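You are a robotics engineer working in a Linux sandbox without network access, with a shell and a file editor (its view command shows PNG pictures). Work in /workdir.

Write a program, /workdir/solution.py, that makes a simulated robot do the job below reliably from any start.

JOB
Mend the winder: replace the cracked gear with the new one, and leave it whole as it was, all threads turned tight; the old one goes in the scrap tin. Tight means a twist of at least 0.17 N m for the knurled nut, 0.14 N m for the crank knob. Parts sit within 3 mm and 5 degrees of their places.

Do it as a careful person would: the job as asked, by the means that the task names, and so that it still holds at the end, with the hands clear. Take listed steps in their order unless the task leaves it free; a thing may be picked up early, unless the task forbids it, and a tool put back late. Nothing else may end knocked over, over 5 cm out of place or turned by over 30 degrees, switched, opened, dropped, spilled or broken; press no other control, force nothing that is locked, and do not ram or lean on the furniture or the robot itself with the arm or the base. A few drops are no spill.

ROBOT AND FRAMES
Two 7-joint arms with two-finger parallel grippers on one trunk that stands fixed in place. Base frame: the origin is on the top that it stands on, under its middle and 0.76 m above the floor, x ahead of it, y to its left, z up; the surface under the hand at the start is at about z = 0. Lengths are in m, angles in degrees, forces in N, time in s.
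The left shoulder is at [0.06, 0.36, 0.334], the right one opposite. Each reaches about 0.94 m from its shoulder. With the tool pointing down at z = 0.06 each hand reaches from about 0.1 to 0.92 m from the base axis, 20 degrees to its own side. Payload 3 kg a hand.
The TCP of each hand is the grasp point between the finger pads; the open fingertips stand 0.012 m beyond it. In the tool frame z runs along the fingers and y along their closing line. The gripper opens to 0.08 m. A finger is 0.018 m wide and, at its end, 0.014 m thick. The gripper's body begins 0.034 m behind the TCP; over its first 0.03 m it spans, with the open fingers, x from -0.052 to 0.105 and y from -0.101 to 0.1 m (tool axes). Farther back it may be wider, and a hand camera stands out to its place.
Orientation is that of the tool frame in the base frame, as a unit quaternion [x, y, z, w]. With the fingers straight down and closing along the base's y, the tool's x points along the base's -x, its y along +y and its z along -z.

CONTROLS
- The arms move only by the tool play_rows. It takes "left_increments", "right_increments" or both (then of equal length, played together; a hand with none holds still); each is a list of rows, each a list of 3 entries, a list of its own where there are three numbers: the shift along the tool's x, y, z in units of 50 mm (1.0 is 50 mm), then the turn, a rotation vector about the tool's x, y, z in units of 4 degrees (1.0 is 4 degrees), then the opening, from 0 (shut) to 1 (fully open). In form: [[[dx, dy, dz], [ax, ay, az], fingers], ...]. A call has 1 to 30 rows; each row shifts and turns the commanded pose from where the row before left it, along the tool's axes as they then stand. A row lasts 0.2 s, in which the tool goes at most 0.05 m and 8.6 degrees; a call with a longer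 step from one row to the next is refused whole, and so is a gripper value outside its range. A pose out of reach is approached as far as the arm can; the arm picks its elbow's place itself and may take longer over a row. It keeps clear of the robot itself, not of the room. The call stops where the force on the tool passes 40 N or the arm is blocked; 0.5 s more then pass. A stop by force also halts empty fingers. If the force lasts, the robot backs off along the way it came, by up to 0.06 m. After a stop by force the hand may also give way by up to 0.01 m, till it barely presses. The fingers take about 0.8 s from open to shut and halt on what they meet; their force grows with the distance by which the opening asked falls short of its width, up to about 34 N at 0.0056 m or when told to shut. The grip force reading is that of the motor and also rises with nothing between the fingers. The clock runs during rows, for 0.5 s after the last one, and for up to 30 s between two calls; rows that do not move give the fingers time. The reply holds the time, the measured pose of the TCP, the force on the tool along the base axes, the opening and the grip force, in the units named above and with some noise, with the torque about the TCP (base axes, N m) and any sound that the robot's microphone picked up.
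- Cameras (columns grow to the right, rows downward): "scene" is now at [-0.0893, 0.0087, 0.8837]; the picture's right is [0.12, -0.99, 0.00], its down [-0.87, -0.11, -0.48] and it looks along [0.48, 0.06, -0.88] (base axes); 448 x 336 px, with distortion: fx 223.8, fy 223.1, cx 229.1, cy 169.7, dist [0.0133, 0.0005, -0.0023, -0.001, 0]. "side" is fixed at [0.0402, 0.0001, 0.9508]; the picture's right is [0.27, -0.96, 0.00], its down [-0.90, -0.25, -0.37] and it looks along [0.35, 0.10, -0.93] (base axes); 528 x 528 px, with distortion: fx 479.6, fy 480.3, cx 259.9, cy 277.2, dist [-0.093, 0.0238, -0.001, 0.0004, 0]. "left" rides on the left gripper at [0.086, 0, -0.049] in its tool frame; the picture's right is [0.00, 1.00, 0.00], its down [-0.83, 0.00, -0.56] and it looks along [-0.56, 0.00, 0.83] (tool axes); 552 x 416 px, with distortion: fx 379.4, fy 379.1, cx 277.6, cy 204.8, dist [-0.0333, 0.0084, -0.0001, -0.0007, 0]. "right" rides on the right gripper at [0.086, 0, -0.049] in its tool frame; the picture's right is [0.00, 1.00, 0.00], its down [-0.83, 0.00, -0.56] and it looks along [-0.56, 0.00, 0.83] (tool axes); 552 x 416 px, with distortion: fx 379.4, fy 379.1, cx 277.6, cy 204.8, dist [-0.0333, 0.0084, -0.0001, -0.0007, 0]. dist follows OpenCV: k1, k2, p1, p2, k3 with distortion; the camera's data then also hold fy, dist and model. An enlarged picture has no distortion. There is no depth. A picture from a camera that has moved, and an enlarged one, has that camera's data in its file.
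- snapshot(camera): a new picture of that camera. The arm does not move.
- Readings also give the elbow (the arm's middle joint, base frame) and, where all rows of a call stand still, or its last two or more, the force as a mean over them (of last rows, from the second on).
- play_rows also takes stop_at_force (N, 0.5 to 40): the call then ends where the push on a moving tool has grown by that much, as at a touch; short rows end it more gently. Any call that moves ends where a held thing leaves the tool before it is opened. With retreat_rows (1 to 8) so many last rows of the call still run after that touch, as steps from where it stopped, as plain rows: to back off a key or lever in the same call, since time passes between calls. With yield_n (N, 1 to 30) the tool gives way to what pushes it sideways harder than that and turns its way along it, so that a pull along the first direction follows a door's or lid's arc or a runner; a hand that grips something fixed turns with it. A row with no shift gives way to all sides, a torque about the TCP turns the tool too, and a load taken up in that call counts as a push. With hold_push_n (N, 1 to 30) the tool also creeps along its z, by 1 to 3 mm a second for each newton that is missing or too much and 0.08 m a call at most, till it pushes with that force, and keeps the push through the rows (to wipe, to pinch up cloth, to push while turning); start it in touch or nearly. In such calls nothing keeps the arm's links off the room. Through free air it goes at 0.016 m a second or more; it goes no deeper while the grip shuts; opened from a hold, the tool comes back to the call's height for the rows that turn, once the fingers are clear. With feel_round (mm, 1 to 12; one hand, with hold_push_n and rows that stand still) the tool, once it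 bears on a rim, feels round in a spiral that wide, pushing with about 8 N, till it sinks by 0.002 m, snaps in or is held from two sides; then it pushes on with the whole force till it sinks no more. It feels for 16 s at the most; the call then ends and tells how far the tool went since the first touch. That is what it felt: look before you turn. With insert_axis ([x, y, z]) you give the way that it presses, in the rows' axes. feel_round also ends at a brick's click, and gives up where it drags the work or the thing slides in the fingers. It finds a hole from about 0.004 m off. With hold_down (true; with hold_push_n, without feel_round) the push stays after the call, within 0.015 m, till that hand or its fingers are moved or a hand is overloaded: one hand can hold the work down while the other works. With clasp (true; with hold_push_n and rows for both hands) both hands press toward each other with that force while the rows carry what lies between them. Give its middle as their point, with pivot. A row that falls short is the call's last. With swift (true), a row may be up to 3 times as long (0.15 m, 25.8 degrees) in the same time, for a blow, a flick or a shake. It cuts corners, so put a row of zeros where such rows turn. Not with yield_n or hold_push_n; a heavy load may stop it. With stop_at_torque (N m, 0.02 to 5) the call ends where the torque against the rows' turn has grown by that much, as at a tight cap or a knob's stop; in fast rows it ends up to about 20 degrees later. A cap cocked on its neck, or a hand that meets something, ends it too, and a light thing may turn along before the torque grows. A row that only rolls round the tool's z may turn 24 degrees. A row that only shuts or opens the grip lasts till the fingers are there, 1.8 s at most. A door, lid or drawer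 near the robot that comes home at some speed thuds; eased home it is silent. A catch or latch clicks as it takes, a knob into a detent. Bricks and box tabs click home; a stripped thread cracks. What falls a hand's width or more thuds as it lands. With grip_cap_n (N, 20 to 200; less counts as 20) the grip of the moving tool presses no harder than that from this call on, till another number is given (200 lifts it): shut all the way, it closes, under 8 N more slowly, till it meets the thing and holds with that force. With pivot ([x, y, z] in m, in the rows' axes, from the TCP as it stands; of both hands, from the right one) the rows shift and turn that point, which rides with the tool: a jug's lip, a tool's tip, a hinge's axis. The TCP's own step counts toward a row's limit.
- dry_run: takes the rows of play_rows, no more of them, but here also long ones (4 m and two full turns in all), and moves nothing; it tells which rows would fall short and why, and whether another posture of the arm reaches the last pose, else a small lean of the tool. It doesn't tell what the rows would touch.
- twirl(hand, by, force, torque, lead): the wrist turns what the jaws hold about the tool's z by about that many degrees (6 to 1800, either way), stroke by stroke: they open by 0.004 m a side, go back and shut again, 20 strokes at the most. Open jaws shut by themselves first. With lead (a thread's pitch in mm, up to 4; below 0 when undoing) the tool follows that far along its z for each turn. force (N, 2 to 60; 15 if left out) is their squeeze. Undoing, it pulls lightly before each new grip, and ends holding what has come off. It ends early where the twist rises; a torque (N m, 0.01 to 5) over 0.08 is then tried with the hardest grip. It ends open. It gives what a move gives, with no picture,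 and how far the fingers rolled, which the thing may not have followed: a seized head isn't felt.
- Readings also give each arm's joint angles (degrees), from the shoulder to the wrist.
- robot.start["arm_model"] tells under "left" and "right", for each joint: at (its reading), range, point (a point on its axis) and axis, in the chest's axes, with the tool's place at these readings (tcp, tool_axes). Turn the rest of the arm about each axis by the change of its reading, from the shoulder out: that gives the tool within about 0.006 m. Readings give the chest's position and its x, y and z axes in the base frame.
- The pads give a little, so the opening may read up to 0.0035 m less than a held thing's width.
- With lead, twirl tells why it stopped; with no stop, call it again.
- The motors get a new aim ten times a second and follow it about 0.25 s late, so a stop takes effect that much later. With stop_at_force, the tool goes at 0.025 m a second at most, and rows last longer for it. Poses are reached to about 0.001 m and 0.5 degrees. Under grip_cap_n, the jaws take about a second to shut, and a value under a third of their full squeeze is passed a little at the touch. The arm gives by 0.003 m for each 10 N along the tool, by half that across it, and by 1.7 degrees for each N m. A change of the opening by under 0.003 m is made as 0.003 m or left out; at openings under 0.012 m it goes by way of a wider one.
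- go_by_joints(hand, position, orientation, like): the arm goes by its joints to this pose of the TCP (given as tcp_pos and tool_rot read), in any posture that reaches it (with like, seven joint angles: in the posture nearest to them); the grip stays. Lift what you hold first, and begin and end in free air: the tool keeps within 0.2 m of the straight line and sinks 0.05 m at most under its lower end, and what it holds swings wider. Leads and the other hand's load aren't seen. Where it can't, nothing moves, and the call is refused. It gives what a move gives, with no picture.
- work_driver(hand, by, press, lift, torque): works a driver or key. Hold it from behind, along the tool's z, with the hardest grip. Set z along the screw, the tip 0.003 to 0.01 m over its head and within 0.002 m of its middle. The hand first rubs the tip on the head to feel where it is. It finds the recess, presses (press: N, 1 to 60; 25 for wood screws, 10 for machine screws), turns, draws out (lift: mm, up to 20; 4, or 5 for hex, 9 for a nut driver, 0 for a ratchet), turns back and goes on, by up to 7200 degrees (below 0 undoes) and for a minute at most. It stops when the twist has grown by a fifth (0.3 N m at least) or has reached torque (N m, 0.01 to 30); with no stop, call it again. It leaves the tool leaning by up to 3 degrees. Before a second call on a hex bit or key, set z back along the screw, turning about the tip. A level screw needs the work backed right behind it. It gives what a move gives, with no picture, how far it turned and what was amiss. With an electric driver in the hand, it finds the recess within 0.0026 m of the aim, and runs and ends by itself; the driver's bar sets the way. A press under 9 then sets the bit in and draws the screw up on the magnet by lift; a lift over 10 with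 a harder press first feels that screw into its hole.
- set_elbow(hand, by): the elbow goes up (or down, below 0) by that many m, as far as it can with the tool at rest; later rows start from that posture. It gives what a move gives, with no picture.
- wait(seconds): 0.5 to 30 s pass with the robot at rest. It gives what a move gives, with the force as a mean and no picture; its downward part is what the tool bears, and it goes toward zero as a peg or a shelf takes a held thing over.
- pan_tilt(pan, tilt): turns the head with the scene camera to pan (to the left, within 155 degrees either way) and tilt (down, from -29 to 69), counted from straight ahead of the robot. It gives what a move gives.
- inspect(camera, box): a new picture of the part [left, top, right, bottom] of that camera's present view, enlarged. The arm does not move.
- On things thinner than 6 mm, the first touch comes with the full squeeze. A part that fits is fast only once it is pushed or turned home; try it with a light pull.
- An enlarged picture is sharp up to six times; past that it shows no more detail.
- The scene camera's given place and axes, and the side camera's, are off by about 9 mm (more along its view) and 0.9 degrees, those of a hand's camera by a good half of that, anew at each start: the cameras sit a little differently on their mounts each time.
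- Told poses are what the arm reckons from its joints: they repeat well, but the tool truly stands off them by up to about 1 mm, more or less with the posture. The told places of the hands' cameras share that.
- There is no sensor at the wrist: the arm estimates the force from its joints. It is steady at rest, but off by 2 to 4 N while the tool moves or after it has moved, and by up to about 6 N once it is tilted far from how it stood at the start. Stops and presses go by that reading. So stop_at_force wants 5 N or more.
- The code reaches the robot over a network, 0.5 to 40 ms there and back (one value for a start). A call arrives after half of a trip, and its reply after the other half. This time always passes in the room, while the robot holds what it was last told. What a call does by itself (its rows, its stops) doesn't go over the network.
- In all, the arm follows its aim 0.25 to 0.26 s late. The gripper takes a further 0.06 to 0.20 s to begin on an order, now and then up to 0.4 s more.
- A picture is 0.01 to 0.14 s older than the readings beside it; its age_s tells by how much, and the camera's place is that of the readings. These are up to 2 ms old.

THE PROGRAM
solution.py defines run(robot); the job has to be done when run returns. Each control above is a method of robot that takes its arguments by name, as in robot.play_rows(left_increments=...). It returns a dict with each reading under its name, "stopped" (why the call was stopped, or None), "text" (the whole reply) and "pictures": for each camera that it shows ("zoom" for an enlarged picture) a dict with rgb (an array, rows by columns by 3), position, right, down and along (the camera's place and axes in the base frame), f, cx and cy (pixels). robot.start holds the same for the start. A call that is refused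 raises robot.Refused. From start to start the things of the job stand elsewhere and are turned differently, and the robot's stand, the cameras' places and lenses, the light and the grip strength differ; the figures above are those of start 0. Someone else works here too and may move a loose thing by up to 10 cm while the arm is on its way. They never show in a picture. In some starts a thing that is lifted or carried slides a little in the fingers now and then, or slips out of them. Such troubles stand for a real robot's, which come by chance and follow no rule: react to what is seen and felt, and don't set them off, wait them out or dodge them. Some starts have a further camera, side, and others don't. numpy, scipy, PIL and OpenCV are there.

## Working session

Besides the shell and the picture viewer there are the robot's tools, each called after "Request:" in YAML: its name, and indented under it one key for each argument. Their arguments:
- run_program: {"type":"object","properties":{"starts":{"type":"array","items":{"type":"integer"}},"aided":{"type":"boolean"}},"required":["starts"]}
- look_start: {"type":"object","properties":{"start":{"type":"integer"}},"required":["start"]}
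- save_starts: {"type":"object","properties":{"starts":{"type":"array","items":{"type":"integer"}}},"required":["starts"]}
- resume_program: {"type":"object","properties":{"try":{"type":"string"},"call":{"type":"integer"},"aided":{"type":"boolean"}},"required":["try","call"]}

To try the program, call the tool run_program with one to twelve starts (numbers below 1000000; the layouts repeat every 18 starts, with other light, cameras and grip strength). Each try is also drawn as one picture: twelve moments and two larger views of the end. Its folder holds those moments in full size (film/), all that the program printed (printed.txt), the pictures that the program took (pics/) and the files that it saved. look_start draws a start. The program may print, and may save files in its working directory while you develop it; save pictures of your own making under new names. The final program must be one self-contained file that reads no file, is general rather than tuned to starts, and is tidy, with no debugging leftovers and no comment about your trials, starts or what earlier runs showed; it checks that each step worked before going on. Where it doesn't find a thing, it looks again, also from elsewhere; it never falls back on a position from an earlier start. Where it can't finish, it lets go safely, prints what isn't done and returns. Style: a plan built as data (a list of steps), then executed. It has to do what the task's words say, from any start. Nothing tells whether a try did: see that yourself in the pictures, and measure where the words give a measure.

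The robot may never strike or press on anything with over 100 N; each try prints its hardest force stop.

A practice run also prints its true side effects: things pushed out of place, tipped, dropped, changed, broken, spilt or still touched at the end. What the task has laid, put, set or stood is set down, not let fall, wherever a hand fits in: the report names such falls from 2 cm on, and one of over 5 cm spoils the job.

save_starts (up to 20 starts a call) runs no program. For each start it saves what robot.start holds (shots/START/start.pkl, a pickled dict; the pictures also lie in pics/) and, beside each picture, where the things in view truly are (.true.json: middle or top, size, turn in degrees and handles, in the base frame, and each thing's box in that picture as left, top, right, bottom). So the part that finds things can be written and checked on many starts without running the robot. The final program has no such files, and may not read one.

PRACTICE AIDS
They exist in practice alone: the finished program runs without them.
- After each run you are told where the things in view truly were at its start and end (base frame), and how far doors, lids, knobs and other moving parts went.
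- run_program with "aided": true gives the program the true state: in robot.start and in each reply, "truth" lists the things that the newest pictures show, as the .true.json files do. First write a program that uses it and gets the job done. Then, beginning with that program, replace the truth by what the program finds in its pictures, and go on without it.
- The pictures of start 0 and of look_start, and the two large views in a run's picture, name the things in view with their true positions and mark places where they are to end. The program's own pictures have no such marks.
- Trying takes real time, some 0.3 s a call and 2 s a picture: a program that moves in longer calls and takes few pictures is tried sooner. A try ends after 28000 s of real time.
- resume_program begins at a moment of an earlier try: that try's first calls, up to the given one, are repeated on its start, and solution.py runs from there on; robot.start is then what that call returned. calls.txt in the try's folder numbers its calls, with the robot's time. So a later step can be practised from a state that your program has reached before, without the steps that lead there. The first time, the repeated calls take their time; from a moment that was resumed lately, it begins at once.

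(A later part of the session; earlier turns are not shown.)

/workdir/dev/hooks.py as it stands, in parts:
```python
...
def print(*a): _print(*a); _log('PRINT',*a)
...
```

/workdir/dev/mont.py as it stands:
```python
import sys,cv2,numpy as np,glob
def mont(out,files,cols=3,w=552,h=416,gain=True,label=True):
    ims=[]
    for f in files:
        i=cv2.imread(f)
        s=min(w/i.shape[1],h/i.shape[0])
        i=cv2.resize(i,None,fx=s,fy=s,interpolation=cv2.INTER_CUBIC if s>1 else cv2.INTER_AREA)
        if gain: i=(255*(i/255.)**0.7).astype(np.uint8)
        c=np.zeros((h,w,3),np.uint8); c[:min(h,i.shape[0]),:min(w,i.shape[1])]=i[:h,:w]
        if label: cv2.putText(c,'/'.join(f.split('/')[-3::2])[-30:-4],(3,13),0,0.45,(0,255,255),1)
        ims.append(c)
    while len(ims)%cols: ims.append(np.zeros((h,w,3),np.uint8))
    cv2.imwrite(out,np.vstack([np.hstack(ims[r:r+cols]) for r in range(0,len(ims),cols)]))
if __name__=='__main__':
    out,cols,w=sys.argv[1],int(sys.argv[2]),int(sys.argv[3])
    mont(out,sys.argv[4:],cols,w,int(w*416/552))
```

View /workdir/runs/019_start5/film.png

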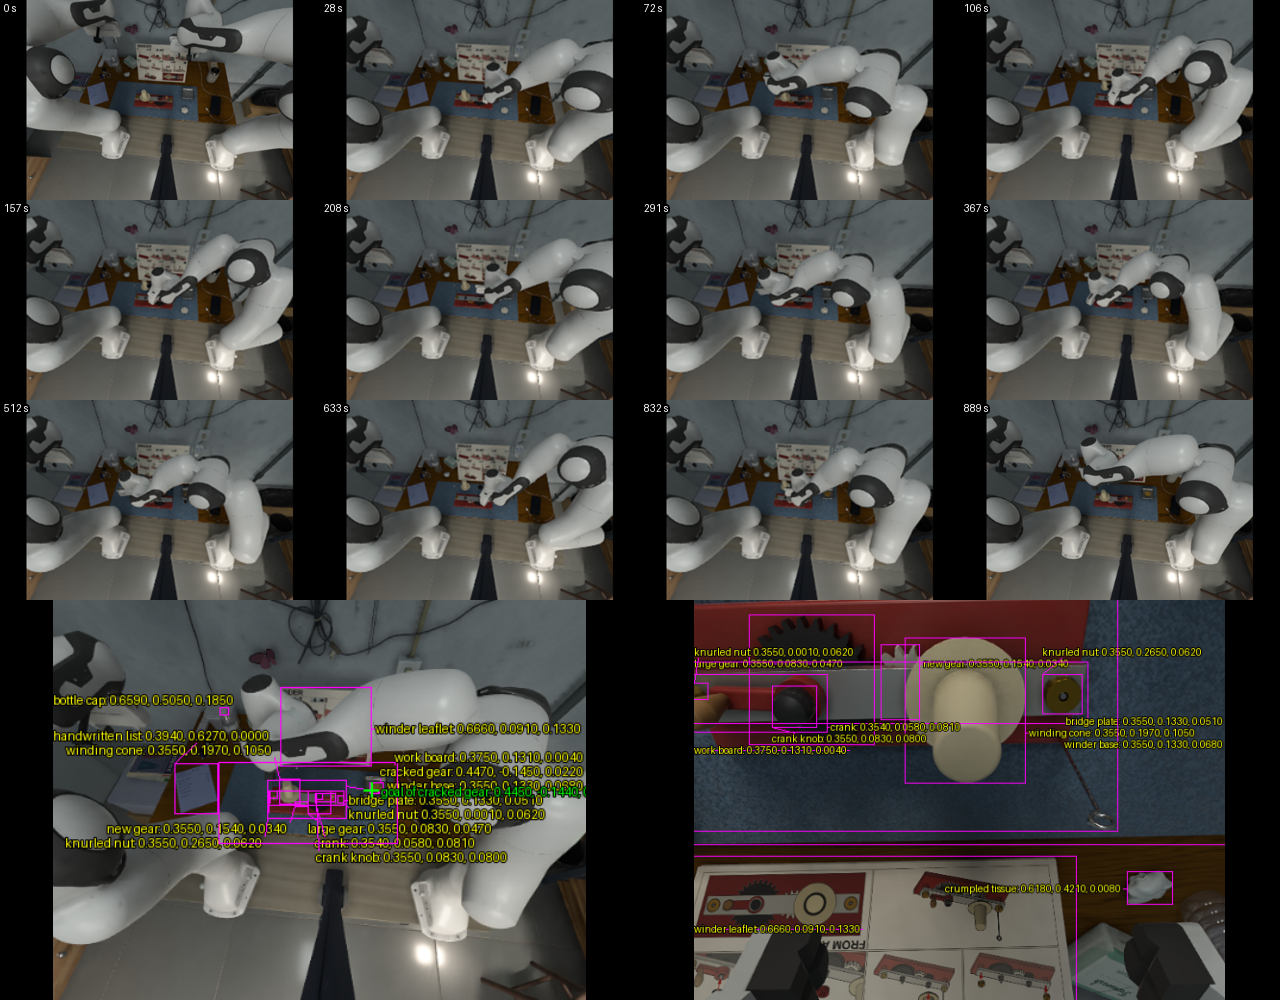

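```bash
cd /workdir && cat > dev/lg.sh <<'E'
#!/bin/bash
# lg.sh run from-pattern [to-pattern] : compact log
sed -n "/$2/,/${3:-NEVERMATCH}/p" /workdir/runs/$1/log.txt | grep -v "TXT \['stopped in row [0-9]* (right hand): the force on the tool changed" | sed -E "s/^\[ *[0-9]+ +([0-9]+) (c[0-9]+)\] */\1 \2 /; s/\{'stop_at_force': ([0-9]+)\}/sf\1/; s/\{'grip_cap_n': ([0-9]+)\}/cap\1/; s/ +/ /g; s/\[ /[/g; s/ \]/]/g; s/ [0-9.]+s$//; s/ l0\.0//g" | cut -c1-${W:-200}
E
chmod +x dev/lg.sh; dev/lg.sh 019_start0 "STEP 18" | head -30; echo; dev/lg.sh 019_start7 "STEP 5" "STEP 6" | head -24;  dev/lg.sh 019_start7 "STEP 9" | head -24
```

```text
735 c415 === STEP 18 put on crank
739 c417 play 16 at [354.2 125.7 124.9 90. -0.2] e [-0.6 -0.5 -0.3 0. -0.2] F [-1.1 0.8 1.9] Mz 0.05 op 0.08 0.1
739 c418 067_large_gear OK sup [0.92, 0.89] [354.1 126.3 24.] y0.4 d [-0.8 0.2 0.1] y0.4 l0.1 base d [-1. 0.1 0.1] y0.3 TRUE [0.355, 0.127, 0.047] y-90.0 t0 [0.024, 0.069]
746 c421 play 22 at [484. 95.7 76.9 -0.5 -0.] e [0.1 0.2 -0.2 -0.1 -0.] F [-0.1 -0.3 0.8] Mz 0.06 op 0.042 0.0
746 c422 068_crank OK sup [0.99] [484.5 94.7 8.4] y-90.4 l2.2 d [0.8 0.2 0.] y-0.1 l0.2 base d [-0. -0. 0.] y-0.0 TRUE [0.46, 0.095, 0.032] y180.0 t2 [0.006, 0.057]
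750 c424 play 15 sf8 at [483.9 95. 17.2 -0.5 -0.] e [-0.3 0.4 0. -0.1 -0.] F [-0.9 0.2 2.3] Mz 0.09 op 0.042 0.0
751 c425 play 1 cap200 at [483.9 95. 17.3 -0.5 -0.] e [-0.3 0.4 0.1 -0.1 -0.] F [-0.9 0. 2.5] Mz 0.09 op 0.0302 33.9
751 c426 069_hand_crank sup 0.97 shift [1.18 -0.09 0.35] turn [0.05 -0.43 -0.53] TRUE [0.459, 0.095, 0.032] y179.0 t2 [0.006, 0.057]
752 c427 play 2 sf15 at [484.7 94.5 26.8 -0.5 -0.] e [0.5 -0.1 -0.4 -0.1 -0.] F [0.1 1.3 0.3] Mz 0.17 op 0.0302 34.5
756 c429 play 19 at [353.8 125.6 100.9 92.5 2.] e [-0.2 -0.5 -0.1 -0.1 -0.2] F [1.2 0.6 1.2] Mz 0.07 op 0.0302 34.0
756 c430 070_hand_crank sup 0.54 shift [-0.73 -1.85 1.09] turn [0.71 1.29 0.16] TRUE [0.355, 0.1, 0.114] y-88.0 t5 [0.086, 0.141]
756 c430 PRINT put on crank: the crank has slid in the fingers
758 c431 play 2 sf15 at [353.6 125.6 110.8 92.6 2.4] e [-0.4 -0.4 -0.2 0. 0.2] F [-0.3 1.6 1.1] Mz 0.16 op 0.0302 34.2
762 c434 play 21 at [486.5 92.4 246.3 1. 2.7] e [0.4 -0. 0.3 0.4 -0.2] F [0.5 -2.2 1.] Mz 0.16 op 0.0302 34.2
762 c435 071_hand_crank sup 0.51 shift [0.38 2.71 -0.84] turn [-0.08 0.28 -0.41] TRUE [0.462, 0.092, 0.26] y-179.0 t4 [0.233, 0.287]
774 c437 play 51 sf6 at [483.2 93.3 17.5 1.1 2.9] e [-0.2 0.4 4.6 0.1 0.] F [-0.5 1.1 1.3] Mz 0.2 op 0.0302 34.1
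776 c438 play 5 at [483.4 93.2 77.6 1. 2.9] e [0.2 -0.1 0.1 -0.1 0.] F [1.2 0.1 1.8] Mz -0.07 op 0.042 0.2
776 c439 072_crank OK sup [0.98] [483.7 92.2 8.1] y-89.2 l2.3 d [0.7 -0.7 -0.2] y0.5 l2.3 base d [-0. -0. 0.] y-0.0 TRUE [0.459, 0.093, 0.032] y-179.0 t2 [0.006, 0.057]
782 c441 play 23 at [354.2 126.6 125.2 90.2 -0.2] e [0.1 0.4 -0.1 -0.1 -0.2] F [0. 1.3 2.] Mz 0.11 op 0.08 0.0
782 c442 073_large_gear OK sup [0.92, 0.88] [354.2 126.2 24.] y0.4 d [0.1 -0.1 0.] y0.0 base d [0.2 -0.1 0.1] y-0.1 TRUE [0.355, 0.127, 0.047] y-90.0 t0 [0.024, 0.069]
788 c445 play 21 at [483. 92.1 76.4 0.7 -0.] e [-0.3 -0.1 -0.5 -0.1 -0.] F [-0.6 -1.2 1.4] Mz -0.12 op 0.042 0.1
788 c446 074_crank OK sup [1.0] [483.8 92.4 8.4] y-89.3 l2.3 d [-0.2 0.1 0.3] y-0.1 l0.1 base d [0. 0. 0.] y0.0 TRUE [0.459, 0.093, 0.032] y-179.0 t2 [0.006, 0.057]
792 c448 play 15 sf8 at [483.3 92.3 17.6 0.7 -0.] e [-0.1 -0.1 0.4 -0. -0.] F [0.4 0. 2.3] Mz 0.16 op 0.042 0.1
793 c449 play 1 cap200 at [483.4 92.2 17.7 0.7 -0.1] e [0. -0.2 0.5 -0. -0.1] F [0.3 -0.3 2.4] Mz 0.18 op 0.0302 33.8
793 c450 075_hand_crank sup 0.98 shift [-1.56 -0.35 0.44] turn [0.09 0.04 1.53] TRUE [0.458, 0.092, 0.032] y180.0 t2 [0.006, 0.057]
794 c451 play 3 sf15 at [483.3 92. 27.6 0.7 -0.1] e [-0.1 -0.4 0.4 -0. -0.1] F [-0.5 -0.8 0.1] Mz -0.02 op 0.0302 34.1
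795 c453 TXT ['stopped in row 4 (right hand): the held thing left the tool; the commanded pose is now the measured one']
795 c453 play 18 at [483.4 93. 99.9 0.7 -0.1] e [129.2 -33.2 -1.5 -89.9 -2.3] F [0.2 0. 2.5] Mz 0.12 op 0.0 26.5
795 c453 PRINT put on crank: stopped in row 4 (right hand): the held thing left the tool; the commanded pose is now the measured one
799 c454 play 13 sf15 at [483.3 92.7 159.7 0.7 -0.] e [-0.1 -0.3 -0.2 0. 0.1] F [-1.1 0.2 0.9] Mz -0.1 op 0.0081 0.1

68 c53 === STEP 5 take off cone
68 c54 dry: right hand would fall short: row 2 (row 2: the arm would meet the robot's body; short by 0.26 m and 0.0 degrees; another posture of the arm reaches the last pos
68 c55 dry: right hand would fall short: row 3 (row 3: the arm would meet the robot's body; short by 0.26 m and 0.0 degrees; another posture of the arm reaches the last pos
68 c56 dry: right hand would fall short: row 2 (row 2: the arm would meet the robot's body; short by 0.26 m and 0.0 degrees; another posture of the arm reaches the last pos
68 c57 dry: right hand would fall short: row 2 (row 2: the arm would meet the robot's body; short by 0.081 m and 0.0 degrees; another posture of the arm reaches the last po
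68 c57 PRINT take off cone: the arm finds no way
72 c58 play 14 sf15 at [168.8 -123.2 148.8 -0.3 -0.] e [0.4 0.4 0.2 -0.3 -0.] F [-0.3 1.2 -2.5] Mz 0.02 op 0.0801 0.0
72 c59 dry: right hand would fall short: row 2 (row 2: the arm would meet the robot's body; short by 0.26 m and 0.0 degrees; another posture of the arm reaches the last pos
72 c60 dry: right hand would fall short: row 3 (row 3: the arm would meet the robot's body; short by 0.26 m and 0.0 degrees; another posture of the arm reaches the last pos
72 c61 dry: right hand would fall short: row 2 (row 2: the arm would meet the robot's body; short by 0.26 m and 0.0 degrees; another posture of the arm reaches the last pos
72 c62 dry: right hand would fall short: row 2 (row 2: the arm would meet the robot's body; short by 0.081 m and 0.0 degrees; another posture of the arm reaches the last po
72 c62 PRINT take off cone: the arm finds no way
76 c63 play 13 sf15 at [168.5 -123.5 208.5 -0.3 -0.] e [0.1 0.1 -0.1 -0.3 -0.] F [0.2 0.3 -2.8] Mz 0.06 op 0.0801 0.0
80 c65 play 18 at [304.8 194.4 188.5 -0. 0.2] e [-0.5 0.2 0.8 0. 0.2] F [0.5 0.4 -2.] Mz 0.16 op 0.047 0.0
80 c66 014_cone OK sup [0.79, 0.94] [305.7 194.5 57.3] y-0.1 d [0.5 0.2 0.6] y-0.1 base d [0.2 0.2 0.1] y-0.1 TRUE [0.305, 0.194, 0.105] y-90.0 t0 [0.057, 0.152]
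85 c67 play 16 sf8 at [305.5 194.7 128.8 -0. 0.2] e [-0.3 0.2 0.5 0.1 0.2] F [0.3 0.8 0.6] Mz 0.21 op 0.047 0.0
86 c68 play 1 cap200 at [305.5 194.8 128.8 -0. 0.2] e [-0.3 0.3 0.5 0.1 0.2] F [0.4 0.9 0.8] Mz 0.21 op 0.0356 45.1
86 c69 015_hand_cone sup 0.99 shift [-0.25 -1.17 0.75] turn [-0.96 0.14 -0.] TRUE [0.305, 0.195, 0.105] y-90.0 t1 [0.056, 0.153]
88 c70 play 4 sf15 at [305.2 194.7 145.1 0.1 0.2] e [-0.6 0.2 0.8 0.2 0.2] F [-0.3 0.6 -2.6] Mz 0.02 op 0.0356 45.5
90 c73 play 10 at [435.7 219.9 110.5 -0. -0.1] e [0.3 -0.1 0.9 -0. -0.4] F [0.3 0.8 -1.4] Mz 0.18 op 0.035 45.2
90 c74 016_hand_cone sup 0.99 shift [-0.18 1.39 -1.98] turn [1.14 0.17 -0.] TRUE [0.435, 0.22, 0.084] y-94.0 t0 [0.036, 0.132]
93 c75 play 11 sf6 at [435.1 220.5 81.9 -0. -0.2] e [-0.2 0.5 4.4 -0. -0.3] F [0.5 1.1 0.4] Mz -0.02 op 0.035 45.2
95 c76 play 5 at [435.4 219.8 141.8 -0. -0.2] e [0.3 -0.7 -0.1 0. 0.] F [1.1 1.5 -2.] Mz 0.06 op 0.047 0.1
95 c77 017_cone OK sup [0.91] [435.9 220.8 8.5] y-0.1 d [0.3 0.5 0.4] y-0.0 base d [0. 0. 0.] y0.0 TRUE [0.435, 0.22, 0.056] y-94.0 t0 [0.008, 0.103]
287 c150 === STEP 9 take off left nut
293 c152 play 19 at [306. 263.1 123.7 14.9 -11.7] e [0.5 0.2 -0.4 -0.2 0.3] F [1. 0.1 -1.2] Mz 0.21 op 0.0356 0.0
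293 c153 030_left_nut OK sup [0.92, 0.99] [306.4 262.8 56.1] y-0.4 d [0.9 -0.1 0.2] y-0.5 base d [-0.1 -0. 0.2] y-0.5 TRUE [0.305, 0.262, 0.062] y-90.0 t0 [0.056, 0.068]
298 c154 play 16 sf8 at [306.3 262.7 63.9 14.9 -11.8] e [-0.1 -0.2 -0.4 0.3 0.2] F [1.5 1. -0.6] Mz 0.05 op 0.0356 0.0
298 c155 dry: right hand would fall short: row 1 (row 1: the arm would meet the other arm; short by 0.0 m and 12.0 degrees; another posture of the arm reaches the last pose)
300 c158 play 8 cap200 at [305.7 263.7 64.3 69.7 -12.] e [-0.7 0.8 -0.3 0. -0.] F [0.9 4.3 -0.6] Mz -0.04 op 0.0238 45.4
302 c159 TXT ['right hand out of reach, approached as far as the arm can: row 5 (row 5: the arm would meet the other arm; sho']
302 c159 play 12 cap200 at [306.9 262.9 64.4 4.8 -11.8] e [0.6 0.1 -0.4 -64.8 0.2] F [-0.1 1. -1.3] Mz -0.11 op 0.0339 0.1
302 c159 PRINT take off left nut: the arm fell short
306 c160 play 13 sf15 at [306.6 262.1 124.3 4.8 -11.8] e [-0.3 -0.8 -0.1 0. 0.] F [1.1 1.7 -2.9] Mz 0.06 op 0.0417 0.1
307 c162 play 5 at [306.1 262.9 124.3 14.4 -12.2] e [-0.3 0.1 -0.1 -0.3 -0.2] F [1.4 2.1 -1.9] Mz -0.01 op 0.0358 0.1
307 c163 031_left_nut OK sup [0.85, 0.99] [306.6 263.1 56.2] y-1.0 d [0.2 0.2 0.1] y-0.7 base d [-1.4 0.2 0.] y-0.7 TRUE [0.305, 0.262, 0.062] y4.0 t0 [0.056, 0.068]
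312 c164 play 16 sf8 at [306.4 263.4 65. 14. -12.1] e [-0.1 0.3 0.5 -0. -0.1] F [0.8 1.2 -0.2] Mz 0.09 op 0.0358 0.0
312 c165 dry: right hand would fall short: row 1 (row 1: the arm would meet the other arm; short by 0.0 m and 16.0 degrees; another posture of the arm reaches the last pose)
312 c166 dry: right hand would fall short: row 1 (row 1: the arm would meet the other arm; short by 0.0 m and 3.0 degrees; another posture of the arm reaches the last pose)
314 c169 play 7 cap200 at [306. 264.1 64.7 69.2 -12.] e [-0.5 1. 0. 0.2 0.] F [1. 5.7 -1.1] Mz -0.03 op 0.0235 44.7
316 c170 TXT ['right hand out of reach, approached as far as the arm can: row 4 (row 4: the arm would meet the other arm; sho']
316 c170 play 10 cap200 at [306. 263.2 65.2 17.8 -12.2] e [-0.5 0.2 0.3 -51.2 -0.2] F [0.9 1.5 -1.4] Mz 0.03 op 0.0333 0.1
316 c170 PRINT take off left nut: the arm fell short
319 c171 play 13 sf15 at [306.8 263.2 124.6 17.7 -11.8] e [0.7 -0.1 -0.5 -0.1 0.4] F [1. 2.2 -1.2] Mz 0.02 op 0.0414 0.1
320 c173 play 4 at [306.7 263.4 124.2 13.9 -11.9] e [0.1 0.3 -0.3 -0.1 0.1] F [2. 0.7 -2.4] Mz 0.0 op 0.0353 0.1
320 c174 032_left_nut OK sup [0.8, 0.97] [306.4 262.9 56.3] y-1.6 d [-0.1 -0.2 0.1] y-0.5 base d [-1.4 -0.2 0.1] y-0.5 TRUE [0.305, 0.262, 0.062] y84.0 t0 [0.056, 0.068]
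325 c175 play 16 sf8 at [306.8 262.9 64.6 13.4 -11.9] e [0.4 0. 0. -0. 0.1] F [1.4 0.5 0.6] Mz 0.21 op 0.0353 0.0
328 c178 play 9 cap200 at [305.7 263.7 64.3 69. -12.] e [-0.7 0.8 -0.6 0.5 -0.] F [0.9 4.9 -1.5] Mz -0.1 op 0.0241 44.9
```

```bash
cd /workdir && ls runs/019_start7/film runs/019_start0/film | head -40; python3 dev/mont.py v/a.png 2 640 $(ls runs/019_start7/film/*.png | tail -3) $(ls runs/019_start0/*scan_crank.jpg | head -1)
```

```text
runs/019_start0/film:
00_0s.png
01_48s.png
02_78s.png
03_122s.png
04_164s.png
05_244s.png
06_307s.png
07_431s.png
08_532s.png
09_740s.png
10_868s.png
11_1017s.png

runs/019_start7/film:
00_0s.png
01_24s.png
02_49s.png
03_69s.png
04_90s.png
05_112s.png
06_130s.png
07_164s.png
08_199s.png
09_242s.png
10_293s.png
11_330s.png
```

View /workdir/v/a.png

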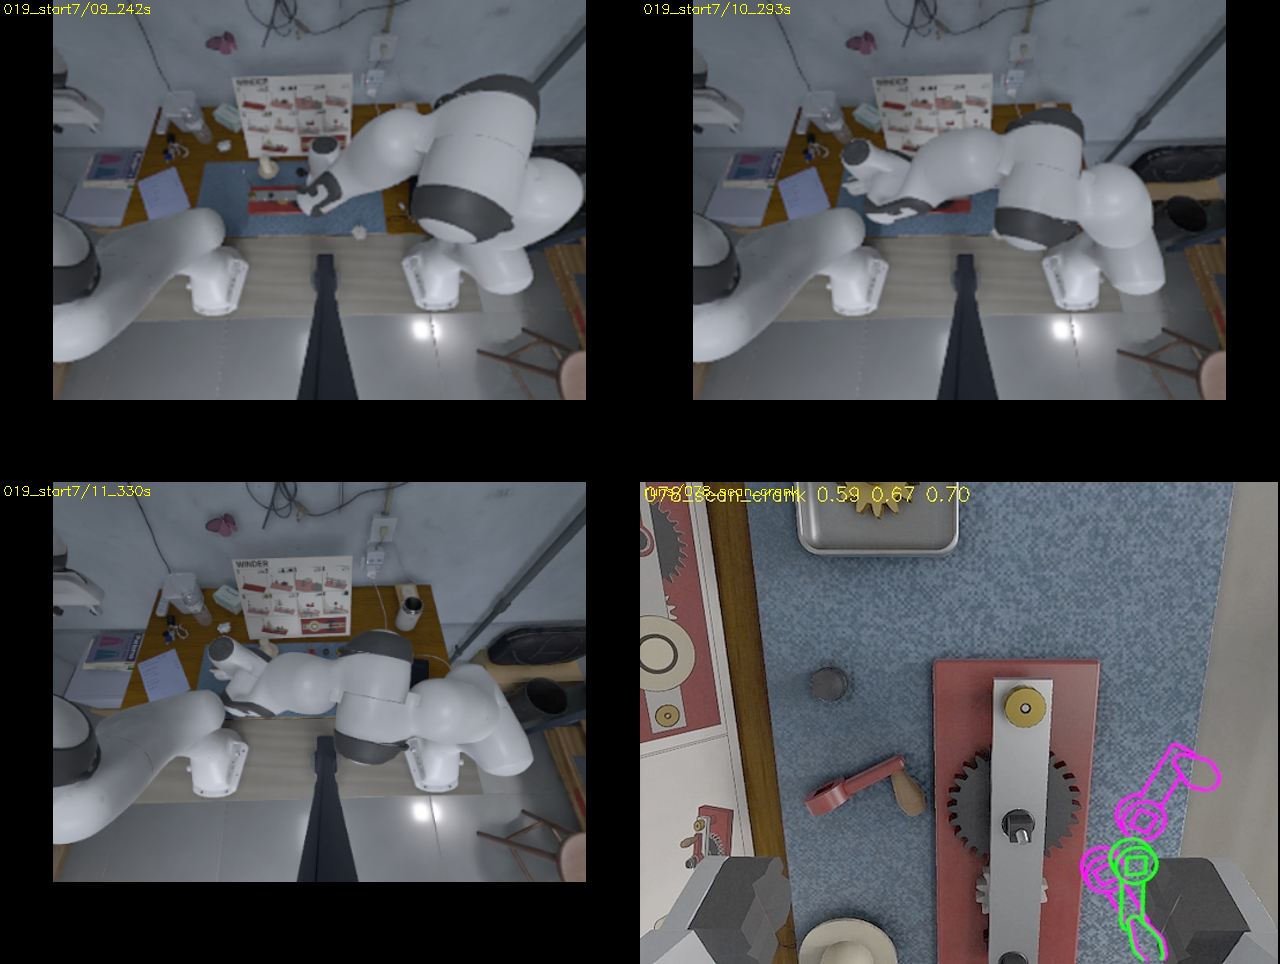

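```bash
cd /workdir && W=170 dev/lg.sh 019_start11 "STEP 13" | head -48; echo; for s in 0 5 7 8 11 14; do echo "-- $s"; grep "_hand_" runs/019_start$s/log.txt | sed -E 's/^\[[^]]*\] //; s/TRUE.*//; s/ +/ /g' | awk '{print}' | python3 -c "
import sys,re
for l in sys.stdin:
    v=[float(x) for x in re.findall(r'-?\d+\.\d*',l.split('sup')[1])]
    if v[0]<0.85 or max(map(abs,v[1:4]))>1.3 or max(map(abs,v[4:]))>1.5: print(l.strip())
"; done
```

```text
454 c229 === STEP 13 put on plate
457 c231 play 4 at [307.5 131.9 112.4 90. 0.1] e [0.4 -0.5 -0.2 0. 0.1] F [-1. 0.3 -0.5] Mz 0.01 op 0.08 0.1
457 c232 048_base OK sup [0.68, 0.73] [306.5 132.3 8.] y0.2 d [-0.7 -0.2 -0.1] y0.2 base d [-0.7 -0.2 -0.1] y0.2
461 c235 play 10 at [195.9 244. 75.1 90. -0.2] e [-0.2 -0.6 0.7 0. -0.2] F [-1.6 -1.4 -0.6] Mz -0.04 op 0.048 0.1
461 c236 049_plate OK sup [0.97] [196.1 244.7 7.9] y-0.0 d [0. 0.1 0.] y0.0 base d [-0. 0. 0.] y0.0 TRUE [0.195, 0.244, 0.013] y-90.0 t0 [0.008, 0.018]
465 c238 play 16 sf8 at [195.9 245.1 14.8 90. -0.2] e [-0.2 0.4 0.4 0. -0.2] F [-0.9 0.1 0.4] Mz 0.13 op 0.048 0.1
467 c239 play 1 cap200 at [195.9 245.1 14.8 90. -0.2] e [-0.2 0.4 0.4 0. -0.2] F [-0.8 0.3 0.3] Mz 0.1 op 0.0357 39.0
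467 c240 050_hand_plate sup 1.00 shift [0.57 0.01 -0.17] turn [0. -0.15 -0.03] TRUE [0.196, 0.244, 0.013] y-90.0 t0 [0.008, 0.018]
468 c241 play 2 sf15 at [196.2 244.6 24.8 90. -0.2] e [0.1 -0.1 0.4 0. -0.2] F [-1.8 -0.8 -4.] Mz -0.09 op 0.0357 39.1
471 c243 play 13 at [306.9 133.3 99. 90.2 0.1] e [0.4 0.6 0.1 -0.1 0.3] F [-2.2 0.6 -2.5] Mz -0.12 op 0.0357 38.8
471 c244 051_hand_plate sup 1.00 shift [0.01 -0.09 0.2] turn [-0.15 0.11 0.08] TRUE [0.307, 0.132, 0.097] y-90.0 t0 [0.091, 0.103]
476 c245 play 21 sf6 at [306.1 132.6 57.8 90.3 0.2] e [-0.4 -0.1 8.9 0.1 0.4] F [-1.5 -0.9 -1.2] Mz 0.01 op 0.0357 38.5
476 c246 play 1 at [306.1 132.8 60. 90.2 -0.4] e [0. 0.3 0.2 -0.2 -0.6] F [-1.9 -0.6 -3.2] Mz -0.06 op 0.0357 38.8
478 c247 play 8 sf9 at [306.6 133. 57.9 90.2 -0.] e [0.1 0.3 9. -0.1 0.2] F [-1.8 -0.8 -2.7] Mz -0.01 op 0.0357 38.6
479 c248 play 1 at [306.8 133. 59.7 90.2 0.] e [0.2 0. -0.2 0. 0.] F [-2.4 -0.2 -2.8] Mz -0.14 op 0.0357 38.9
479 c248 PRINT put on plate: the plate does not go down on the base
480 c249 play 3 sf15 at [306.7 132.8 69.7 90.2 -0.6] e [0.1 -0.2 -0.2 0. -0.6] F [-2.1 -0.2 -4.1] Mz -0.17 op 0.0357 39.0
484 c252 play 13 at [195.8 243.7 45.2 90.6 -0.4] e [0.7 -0.5 0.3 0.4 -0.2] F [-2. -1.7 -1.9] Mz -0.1 op 0.0357 38.9
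484 c253 052_hand_plate sup 1.00 shift [-0.15 0.07 0.32] turn [-1.69 -0.16 -0.13] TRUE [0.196, 0.243, 0.043] y-89.0 t2 [0.034, 0.053]
487 c254 play 12 sf6 at [195.2 244.5 14.6 90.6 -2.1] e [-0.1 0.4 4. 0.3 -0.2] F [-1.4 -0.2 -1.2] Mz 0.1 op 0.0357 39.4
488 c255 play 5 at [195.6 244.2 74.5 90.6 -2.1] e [0.4 -0.3 -0.1 0. 0.] F [-2.6 -0.3 -2.1] Mz -0.08 op 0.0477 0.0
488 c256 053_plate OK sup [0.96] [195.9 244.2 7.9] y0.5 d [0.8 0.3 -0.1] y0.3 base d [-0. 0. 0.] y0.0 TRUE [0.195, 0.244, 0.013] y-89.0 t0 [0.008, 0.018]
492 c258 play 10 at [305.7 131.2 112.7 90. -0.2] e [-0.8 -1. 0.2 -0.2 -0.2] F [-1.5 0.6 -0.6] Mz -0.09 op 0.0797 0.2
492 c259 054_base OK sup [0.69, 0.74] [306.7 131.7 8.1] y0.2 d [0.2 -0.5 0.1] y-0.0 base d [0.2 -0.5 0.1] y-0.0
496 c262 play 10 at [196.1 243.9 74.3 90. 0.] e [0.1 -0.3 -0.1 -0.5 0.] F [-0.6 0.1 0.5] Mz -0.06 op 0.0477 0.0
496 c263 055_plate OK sup [0.95] [196.1 244.3 8.] y0.5 d [0.2 0.1 0.1] y0.0 base d [0. -0. 0.] y0.0 TRUE [0.195, 0.244, 0.013] y-89.0 t0 [0.008, 0.018]
500 c265 play 15 sf8 at [196.5 243.9 14.2 90.5 -0.] e [0.4 -0.4 -0.3 0. -0.] F [-0.8 -0.8 0.1] Mz 0.09 op 0.0477 0.0
502 c266 play 1 cap200 at [196.6 243.9 14.3 90.5 -0.1] e [0.5 -0.3 -0.2 0. -0.1] F [-1.1 -1.1 0.2] Mz 0.03 op 0.0357 39.2
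502 c267 056_hand_plate sup 1.00 shift [0.85 -0.17 -0.39] turn [-0.05 -0.15 0.01] TRUE [0.196, 0.244, 0.013] y-89.0 t0 [0.008, 0.018]
503 c268 play 3 sf15 at [196. 243.8 24.4 90.5 -0.] e [-0.1 -0.5 -0.1 0. -0.] F [-1.7 -0.2 -4.1] Mz -0.22 op 0.0357 39.0
506 c270 play 13 at [306.1 131.4 98.8 90.2 0.2] e [-0.6 -0. 0.6 -0. 0.2] F [-1.7 0.1 -2.8] Mz -0.11 op 0.0357 39.2
506 c271 057_hand_plate sup 0.99 shift [0.05 0.06 0.49] turn [0.33 -0.34 -0.04] TRUE [0.306, 0.131, 0.098] y-90.0 t0 [0.092, 0.103]
511 c272 play 20 sf6 at [306.5 131.6 57.4 90.2 0.6] e [-0.2 0.2 9. -0. 0.7] F [-0.8 -0.5 -2.5] Mz 0.0 op 0.0357 39.5
512 c273 play 1 at [306.6 131.4 59.4 90.2 0.1] e [0.1 -0.2 -0. -0. -0.6] F [-1.5 -1.2 -3.9] Mz 0.1 op 0.0357 39.1
513 c274 play 8 sf9 at [306.3 131.4 57.8 90.2 -0.3] e [-0.4 0.1 9.4 -0. -0.2] F [-1.9 0.2 -1.3] Mz 0.0 op 0.0357 38.9
514 c275 play 1 at [306.3 131.7 58.9 90.2 -0.6] e [0. 0.2 -0.9 -0. -0.2] F [-1.9 -0.7 -3.2] Mz -0.16 op 0.0357 39.0
514 c275 PRINT put on plate: the plate does not go down on the base
515 c276 play 2 sf15 at [306.9 131.3 69.3 90.2 -0.4] e [0.6 -0.1 -0.5 0. -0.1] F [-2.3 -0.6 -4.] Mz -0.07 op 0.0357 39.7
518 c279 play 13 at [195.5 242.8 44.4 90.2 -0.5] e [0.1 -0.3 0. -0. -0.4] F [-1.4 -0.8 -3.3] Mz 0.04 op 0.0357 39.1
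518 c280 058_hand_plate sup 1.00 shift [-0.02 -0.09 0.7] turn [-2.06 -0.33 -0.04] TRUE [0.195, 0.242, 0.043] y-90.0 t2 [0.033, 0.053]
522 c281 play 12 sf6 at [195.5 243.5 14.1 90.2 -2.3] e [0.1 0.6 4.4 -0.1 -0.1] F [-2.1 -0.5 -2.5] Mz 0.05 op 0.0357 38.8
523 c282 play 5 at [195. 242.8 73.7 90.2 -2.3] e [-0.5 -0.7 -0.4 0. 0.] F [-0.6 -0.9 -1.6] Mz -0.12 op 0.0477 0.2
523 c283 059_plate OK sup [0.95] [196.5 244. 7.9] y0.1 d [1.2 0.6 -0.2] y-0.1 base d [0. -0. 0.] y0.0 TRUE [0.196, 0.243, 0.013] y-90.0 t0 [0.008, 0.018]
527 c285 play 10 at [306.6 131.9 113. 90.3 0.1] e [-0.1 0.2 0.4 0.1 0.1] F [-2. 0.1 -0.5] Mz -0.13 op 0.0797 0.0
527 c286 060_base OK sup [0.73, 0.7] [306.7 131.8 8.2] y0.2 d [0. 0.1 0.1] y-0.0 base d [0. 0.1 0.1] y-0.0
531 c289 play 10 at [197.1 244.2 74.7 90.3 0.1] e [0.6 0.2 0.3 0.2 0.1] F [-0.7 -1. 1.2] Mz -0.16 op 0.0477 0.1
531 c290 061_plate OK sup [0.98] [196.3 243.9 8.1] y0.1 d [-0.3 -0.1 0.2] y0.0 base d [0. 0. 0.] y-0.0 TRUE [0.196, 0.243, 0.013] y-90.0 t0 [0.008, 0.018]
535 c292 play 15 sf8 at [195.7 243.8 14.8 90.3 0.1] e [-0.5 -0.1 0.2 0.2 0.1] F [-1.4 -0.8 0.9] Mz 0.06 op 0.0477 0.1

-- 0
024_hand_crank sup 0.99 shift [ 1.4 0.92 -0.11] turn [-0.16 -0.02 -0.3 ]
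036_hand_plate sup 0.99 shift [-0.05 -0.3 -4.71] turn [-0.08 -0.36 -0.1 ]
040_hand_cracked_gear sup 0.79 shift [ 0.17 -0.12 0.01] turn [ 0.09 0.02 -0.03]
070_hand_crank sup 0.54 shift [-0.73 -1.85 1.09] turn [0.71 1.29 0.16]
071_hand_crank sup 0.51 shift [ 0.38 2.71 -0.84] turn [-0.08 0.28 -0.41]
075_hand_crank sup 0.98 shift [-1.56 -0.35 0.44] turn [0.09 0.04 1.53]
-- 5
020_hand_knob sup 0.92 shift [0.81 0.36 1.62] turn [-1.71 1.63 0. ]
040_hand_cracked_gear sup 0.78 shift [ 0.48 -0.15 -0.07] turn [ 0.17 -0.16 -0.2 ]
074_hand_knob sup 0.94 shift [1.19 0.92 1.51] turn [-1.51 1.16 -0. ]
-- 7
016_hand_cone sup 0.99 shift [-0.18 1.39 -1.98] turn [ 1.14 0.17 -0. ]
-- 8
020_hand_knob sup 0.95 shift [-1.01 1.37 0.3 ] turn [0.02 0.02 0. ]
024_hand_crank sup 0.62 shift [ 1.44 1.94 -0.41] turn [ 0.15 1.47 -1.41]
031_hand_left_nut sup 0.97 shift [-0.77 -2.02 0.03] turn [ 0.19 0.29 -0. ]
040_hand_cracked_gear sup 0.79 shift [ 0.08 0.52 -0.22] turn [ 0.16 0.1 -0.32]
-- 11
020_hand_knob sup 0.97 shift [-0.69 -1.68 0.26] turn [-0.14 0.11 0. ]
023_hand_crank sup 0.82 shift [ 0.69 -0.76 -1.31] turn [ 0.48 0.16 -0.73]
024_hand_crank sup 0.79 shift [-1.55 -0.58 2.76] turn [0.08 1.48 0.19]
031_hand_left_nut sup 1.00 shift [ 0.94 1.33 -0.75] turn [ 0.26 -0.05 0. ]
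052_hand_plate sup 1.00 shift [-0.15 0.07 0.32] turn [-1.69 -0.16 -0.13]
058_hand_plate sup 1.00 shift [-0.02 -0.09 0.7 ] turn [-2.06 -0.33 -0.04]
-- 14
020_hand_knob sup 0.99 shift [ 0.45 1.47 -0.05] turn [0. 0.22 0. ]
028_hand_right_nut sup 0.99 shift [ 0.44 1.75 -0.34] turn [0.12 0.15 0. ]
```

```bash
cd /workdir && python3 dev/mont.py v/a.png 3 440 runs/019_start0/036_*.jpg runs/019_start0/069_*.jpg runs/019_start0/070_*.jpg runs/019_start8/024_*.jpg runs/019_start11/023_*.jpg runs/019_start11/024_*.jpg runs/019_start5/019_*.jpg runs/019_start5/020_*.jpg runs/019_start14/028_*.jpg; W=170 dev/lg.sh 019_start0 "STEP 10" "STEP 11"
```

```text
376 c182 === STEP 10 take off plate
381 c184 play 16 at [353.2 178.2 113.3 89.8 -0.] e [-0.1 0.3 0.6 0.4 -0.] F [-0.7 0.3 0.6] Mz -0.14 op 0.0476 0.0
381 c185 034_plate OK sup [0.8, 0.97] [353.5 177.1 46.1] y0.1 d [0.2 -0.8 -0.1] y0.6 base d [0.2 -0.8 -0.1] y0.6 TRUE [0.354, 0.178, 0.051] y-90.0 t0 [0.046, 0.056]
386 c186 play 16 sf8 at [353.6 177.1 52.9 90.2 0.] e [0.1 0. 0.3 0.1 0.] F [-0.7 0.4 1.2] Mz 0.15 op 0.0476 0.0
387 c187 play 1 cap200 at [353.5 177. 52.8 90.2 -0.1] e [0. -0. 0.2 0.1 -0.1] F [-1.2 0.6 1.1] Mz 0.21 op 0.0357 33.8
387 c188 035_hand_plate sup 0.91 shift [0.18 0.15 -0.06] turn [-0.08 -0.03 -0.01] TRUE [0.354, 0.178, 0.051] y-90.0 t0 [0.046, 0.056]
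389 c189 play 6 sf15 at [353.4 176.6 79.3 90.2 0.] e [-0.1 -0.5 -0.3 0.1 0.] F [0.2 1.2 -2.2] Mz -0.09 op 0.0357 35.2
389 c190 dry: right hand would fall short: row 2, 3, 4, 5, 6 (row 2: the arm would meet the robot's body; short by 0.009 m and 0.0 degrees; no clear posture reaches the l
389 c191 dry: right hand would fall short: row 2, 3, 4, 5, 6, 7 (row 2: the arm would meet the robot's body; short by 0.009 m and 0.0 degrees; no clear posture reaches th
389 c192 dry: right hand would fall short: row 3, 4, 5, 6, 7 (row 3: the arm would meet the robot's body; short by 0.009 m and 0.0 degrees; no clear posture reaches the l
389 c193 dry: right hand would fall short: row 4, 5, 6, 7 (row 4: the arm would meet the robot's body; short by 0.066 m and 0.0 degrees; no clear posture reaches the last
389 c194 dry: right hand would fall short: row 2, 3, 4, 5, 6 (row 2: the arm would meet the robot's body; short by 0.02 m and 0.0 degrees; no clear posture reaches the la
389 c195 dry: right hand would fall short: row 2, 3, 4, 5, 6, 7 (row 2: the arm would meet the robot's body; short by 0.02 m and 0.0 degrees; no clear posture reaches the
389 c196 dry: right hand would fall short: row 3, 4, 5, 6, 7 (row 3: the arm would meet the robot's body; short by 0.02 m and 0.0 degrees; no clear posture reaches the la
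389 c197 dry: right hand would fall short: row 4, 5, 6, 7 (row 4: the arm would meet the robot's body; short by 0.066 m and 0.0 degrees; no clear posture reaches the last
389 c198 dry: right hand would fall short: row 2, 3, 4, 5, 6 (row 2: the arm would meet the robot's body; short by 0.021 m and 0.0 degrees; no clear posture reaches the l
389 c199 dry: right hand would fall short: row 2, 3, 4, 5, 6, 7 (row 2: the arm would meet the robot's body; short by 0.022 m and 0.0 degrees; no clear posture reaches th
389 c200 dry: right hand would fall short: row 3, 4, 5, 6, 7 (row 3: the arm would meet the robot's body; short by 0.021 m and 0.0 degrees; no clear posture reaches the l
389 c201 dry: right hand would fall short: row 4, 5, 6, 7 (row 4: the arm would meet the robot's body; short by 0.067 m and 0.0 degrees; no clear posture reaches the last
389 c202 dry: right hand would fall short: row 2, 3, 4, 5, 6 (row 2: the arm would meet the robot's body; short by 0.023 m and 0.0 degrees; no clear posture reaches the l
389 c203 dry: right hand would fall short: row 2, 3, 4, 5, 6, 7 (row 2: the arm would meet the robot's body; short by 0.023 m and 0.0 degrees; no clear posture reaches th
389 c204 dry: right hand would fall short: row 3, 4, 5, 6, 7 (row 3: the arm would meet the robot's body; short by 0.023 m and 0.0 degrees; no clear posture reaches the l
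389 c205 dry: right hand would fall short: row 4, 5, 6, 7 (row 4: the arm would meet the robot's body; short by 0.067 m and 0.0 degrees; no clear posture reaches the last
389 c206 dry: right hand would fall short: row 2, 3, 4, 5, 6 (row 2: the arm would meet the robot's body; short by 0.024 m and 0.0 degrees; no clear posture reaches the l
389 c207 dry: right hand would fall short: row 2, 3, 4, 5, 6, 7 (row 2: the arm would meet the robot's body; short by 0.024 m and 0.0 degrees; no clear posture reaches th
389 c208 dry: right hand would fall short: row 3, 4, 5, 6, 7 (row 3: the arm would meet the other arm; short by 0.024 m and 0.0 degrees; no clear posture reaches the last
389 c209 dry: right hand would fall short: row 4, 5, 6, 7 (row 4: the arm would meet the robot's body; short by 0.067 m and 0.0 degrees; no clear posture reaches the last
389 c210 dry: right hand would fall short: row 2, 3, 4, 5, 6 (row 2: the arm would meet the robot's body; short by 0.024 m and 0.0 degrees; no clear posture reaches the l
389 c211 dry: right hand would fall short: row 2, 3, 4, 5, 6, 7 (row 2: the arm would meet the robot's body; short by 0.024 m and 0.0 degrees; no clear posture reaches th
389 c212 dry: right hand would fall short: row 3, 4, 5, 6, 7 (row 3: the arm would meet the robot's body; short by 0.024 m and 0.0 degrees; no clear posture reaches the l
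389 c213 dry: right hand would fall short: row 4, 5, 6, 7 (row 4: the arm would meet the robot's body; short by 0.066 m and 0.0 degrees; no clear posture reaches the last
389 c214 dry: right hand would fall short: row 2, 3, 4, 5, 6 (row 2: the arm would meet the robot's body; short by 0.037 m and 0.0 degrees; no clear posture reaches the l
389 c215 dry: right hand would fall short: row 2, 3, 4, 5, 6, 7 (row 2: the arm would meet the robot's body; short by 0.037 m and 0.0 degrees; no clear posture reaches th
389 c216 dry: right hand would fall short: row 3, 4, 5, 6, 7 (row 3: the arm would meet the robot's body; short by 0.037 m and 0.0 degrees; no clear posture reaches the l
389 c217 dry: right hand would fall short: row 4, 5, 6, 7 (row 4: the arm would meet the robot's body; short by 0.067 m and 0.0 degrees; no clear posture reaches the last
389 c218 dry: right hand would fall short: row 2, 3, 4, 5, 6 (row 2: the arm would meet the robot's body; short by 0.025 m and 0.0 degrees; no clear posture reaches the l
389 c219 dry: right hand would fall short: row 2, 3, 4, 5, 6, 7 (row 2: the arm would meet the robot's body; short by 0.025 m and 0.0 degrees; no clear posture reaches th
389 c220 dry: right hand would fall short: row 3, 4, 5, 6, 7 (row 3: the arm would meet the robot's body; short by 0.025 m and 0.0 degrees; no clear posture reaches the l
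389 c221 dry: right hand would fall short: row 4, 5, 6, 7 (row 4: the arm would meet the robot's body; short by 0.066 m and 0.0 degrees; no clear posture reaches the last
389 c222 dry: right hand would fall short: row 2, 3, 4, 5, 6 (row 2: the arm would meet the robot's body; short by 0.03 m and 0.0 degrees; no clear posture reaches the la
389 c223 dry: right hand would fall short: row 2, 3, 4, 5, 6, 7 (row 2: the arm would meet the robot's body; short by 0.03 m and 0.0 degrees; no clear posture reaches the
389 c224 dry: right hand would fall short: row 3, 4, 5, 6, 7 (row 3: the arm would meet the robot's body; short by 0.03 m and 0.0 degrees; no clear posture reaches the la
389 c225 dry: right hand would fall short: row 3, 4, 5, 6, 7 (row 3: the arm would meet the other arm; short by 0.01 m and 0.0 degrees; no clear posture reaches the last 
389 c226 dry: right hand would fall short: row 3, 4, 5, 6 (row 3: the arm would meet the robot's body; short by 0.059 m and 0.0 degrees; no clear posture reaches the last
389 c227 dry: right hand would fall short: row 4, 5, 6, 7 (row 4: the arm would meet the robot's body; short by 0.059 m and 0.0 degrees; no clear posture reaches the last
389 c228 dry: right hand would fall short: row 4, 5, 6, 7 (row 4: the arm would meet the robot's body; short by 0.059 m and 0.0 degrees; no clear posture reaches the last
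389 c229 dry: right hand would fall short: row 4, 5, 6, 7 (row 4: the arm would meet the robot's body; short by 0.059 m and 0.0 degrees; no clear posture reaches the last
389 c230 dry: right hand would fall short: row 2, 3, 4, 5, 6 (row 2: the arm would meet the robot's body; short by 0.031 m and 0.0 degrees; no clear posture reaches the l
389 c231 dry: right hand would fall short: row 2, 3, 4, 5, 6, 7 (row 2: the arm would meet the robot's body; short by 0.031 m and 0.0 degrees; no clear posture reaches th
389 c232 dry: right hand would fall short: row 3, 4, 5, 6, 7 (row 3: the arm would meet the robot's body; short by 0.031 m and 0.0 degrees; no clear posture reaches the l
389 c233 dry: right hand would fall short: row 4, 5, 6, 7 (row 4: the arm would meet the other arm; short by 0.124 m and 0.0 degrees; no clear posture reaches the last po
389 c234 dry: right hand would fall short: row 2, 3, 4, 5, 6 (row 2: the arm would meet the robot's body; short by 0.042 m and 0.0 degrees; no clear posture reaches the l
389 c235 dry: right hand would fall short: row 2, 3, 4, 5, 6, 7 (row 2: the arm would meet the robot's body; short by 0.04 m and 0.0 degrees; no clear posture reaches the
389 c236 dry: right hand would fall short: row 3, 4, 5, 6, 7 (row 3: the arm would meet the robot's body; short by 0.042 m and 0.0 degrees; no clear posture reaches the l
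389 c237 dry: right hand would fall short: row 3, 4, 5, 6, 7 (row 3: the arm would meet the other arm; short by 0.011 m and 0.0 degrees; no clear posture reaches the last
389 c238 dry: right hand would fall short: row 3, 4, 5, 6 (row 3: the arm would meet the robot's body; short by 0.059 m and 0.0 degrees; no clear posture reaches the last
389 c239 dry: right hand would fall short: row 4, 5, 6, 7 (row 4: the arm would meet the robot's body; short by 0.059 m and 0.0 degrees; no clear posture reaches the last
389 c240 dry: right hand would fall short: row 4, 5, 6, 7 (row 4: the arm would meet the robot's body; short by 0.059 m and 0.0 degrees; no clear posture reaches the last
389 c241 dry: right hand would fall short: row 4, 5, 6, 7 (row 4: the arm would meet the robot's body; short by 0.059 m and 0.0 degrees; no clear posture reaches the last
395 c244 play 16 at [266.2 353.4 45.2 90.3 0.2] e [-0. 0.4 0.3 0.2 0.2] F [-0.6 0.4 -2.] Mz 0.09 op 0.0354 34.9
395 c245 036_hand_plate sup 0.99 shift [-0.05 -0.3 -4.71] turn [-0.08 -0.36 -0.1] TRUE [0.267, 0.354, 0.039] y-90.0 t0 [0.033, 0.044]
398 c246 play 11 sf6 at [266.2 353.3 19.9 90.2 -0.3] e [-0.1 0.1 4.5 -0.1 -0.2] F [-0.5 -0.7 -0.4] Mz -0.03 op 0.0354 34.3
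400 c247 play 5 at [266.7 353.6 79.4 90.2 -0.3] e [0.5 0.3 -0.5 0. -0.] F [-0.1 -0.3 0.5] Mz 0.0 op 0.0476 0.1
400 c248 037_plate OK sup [0.99] [266.3 353.5 8.1] y0.1 d [0. 0.5 0.] y0.0 base d [0. 0. 0.] y-0.0 TRUE [0.267, 0.354, 0.013] y-90.0 t0 [0.008, 0.018]
400 c248 === STEP 11 scrap cracked gear
```

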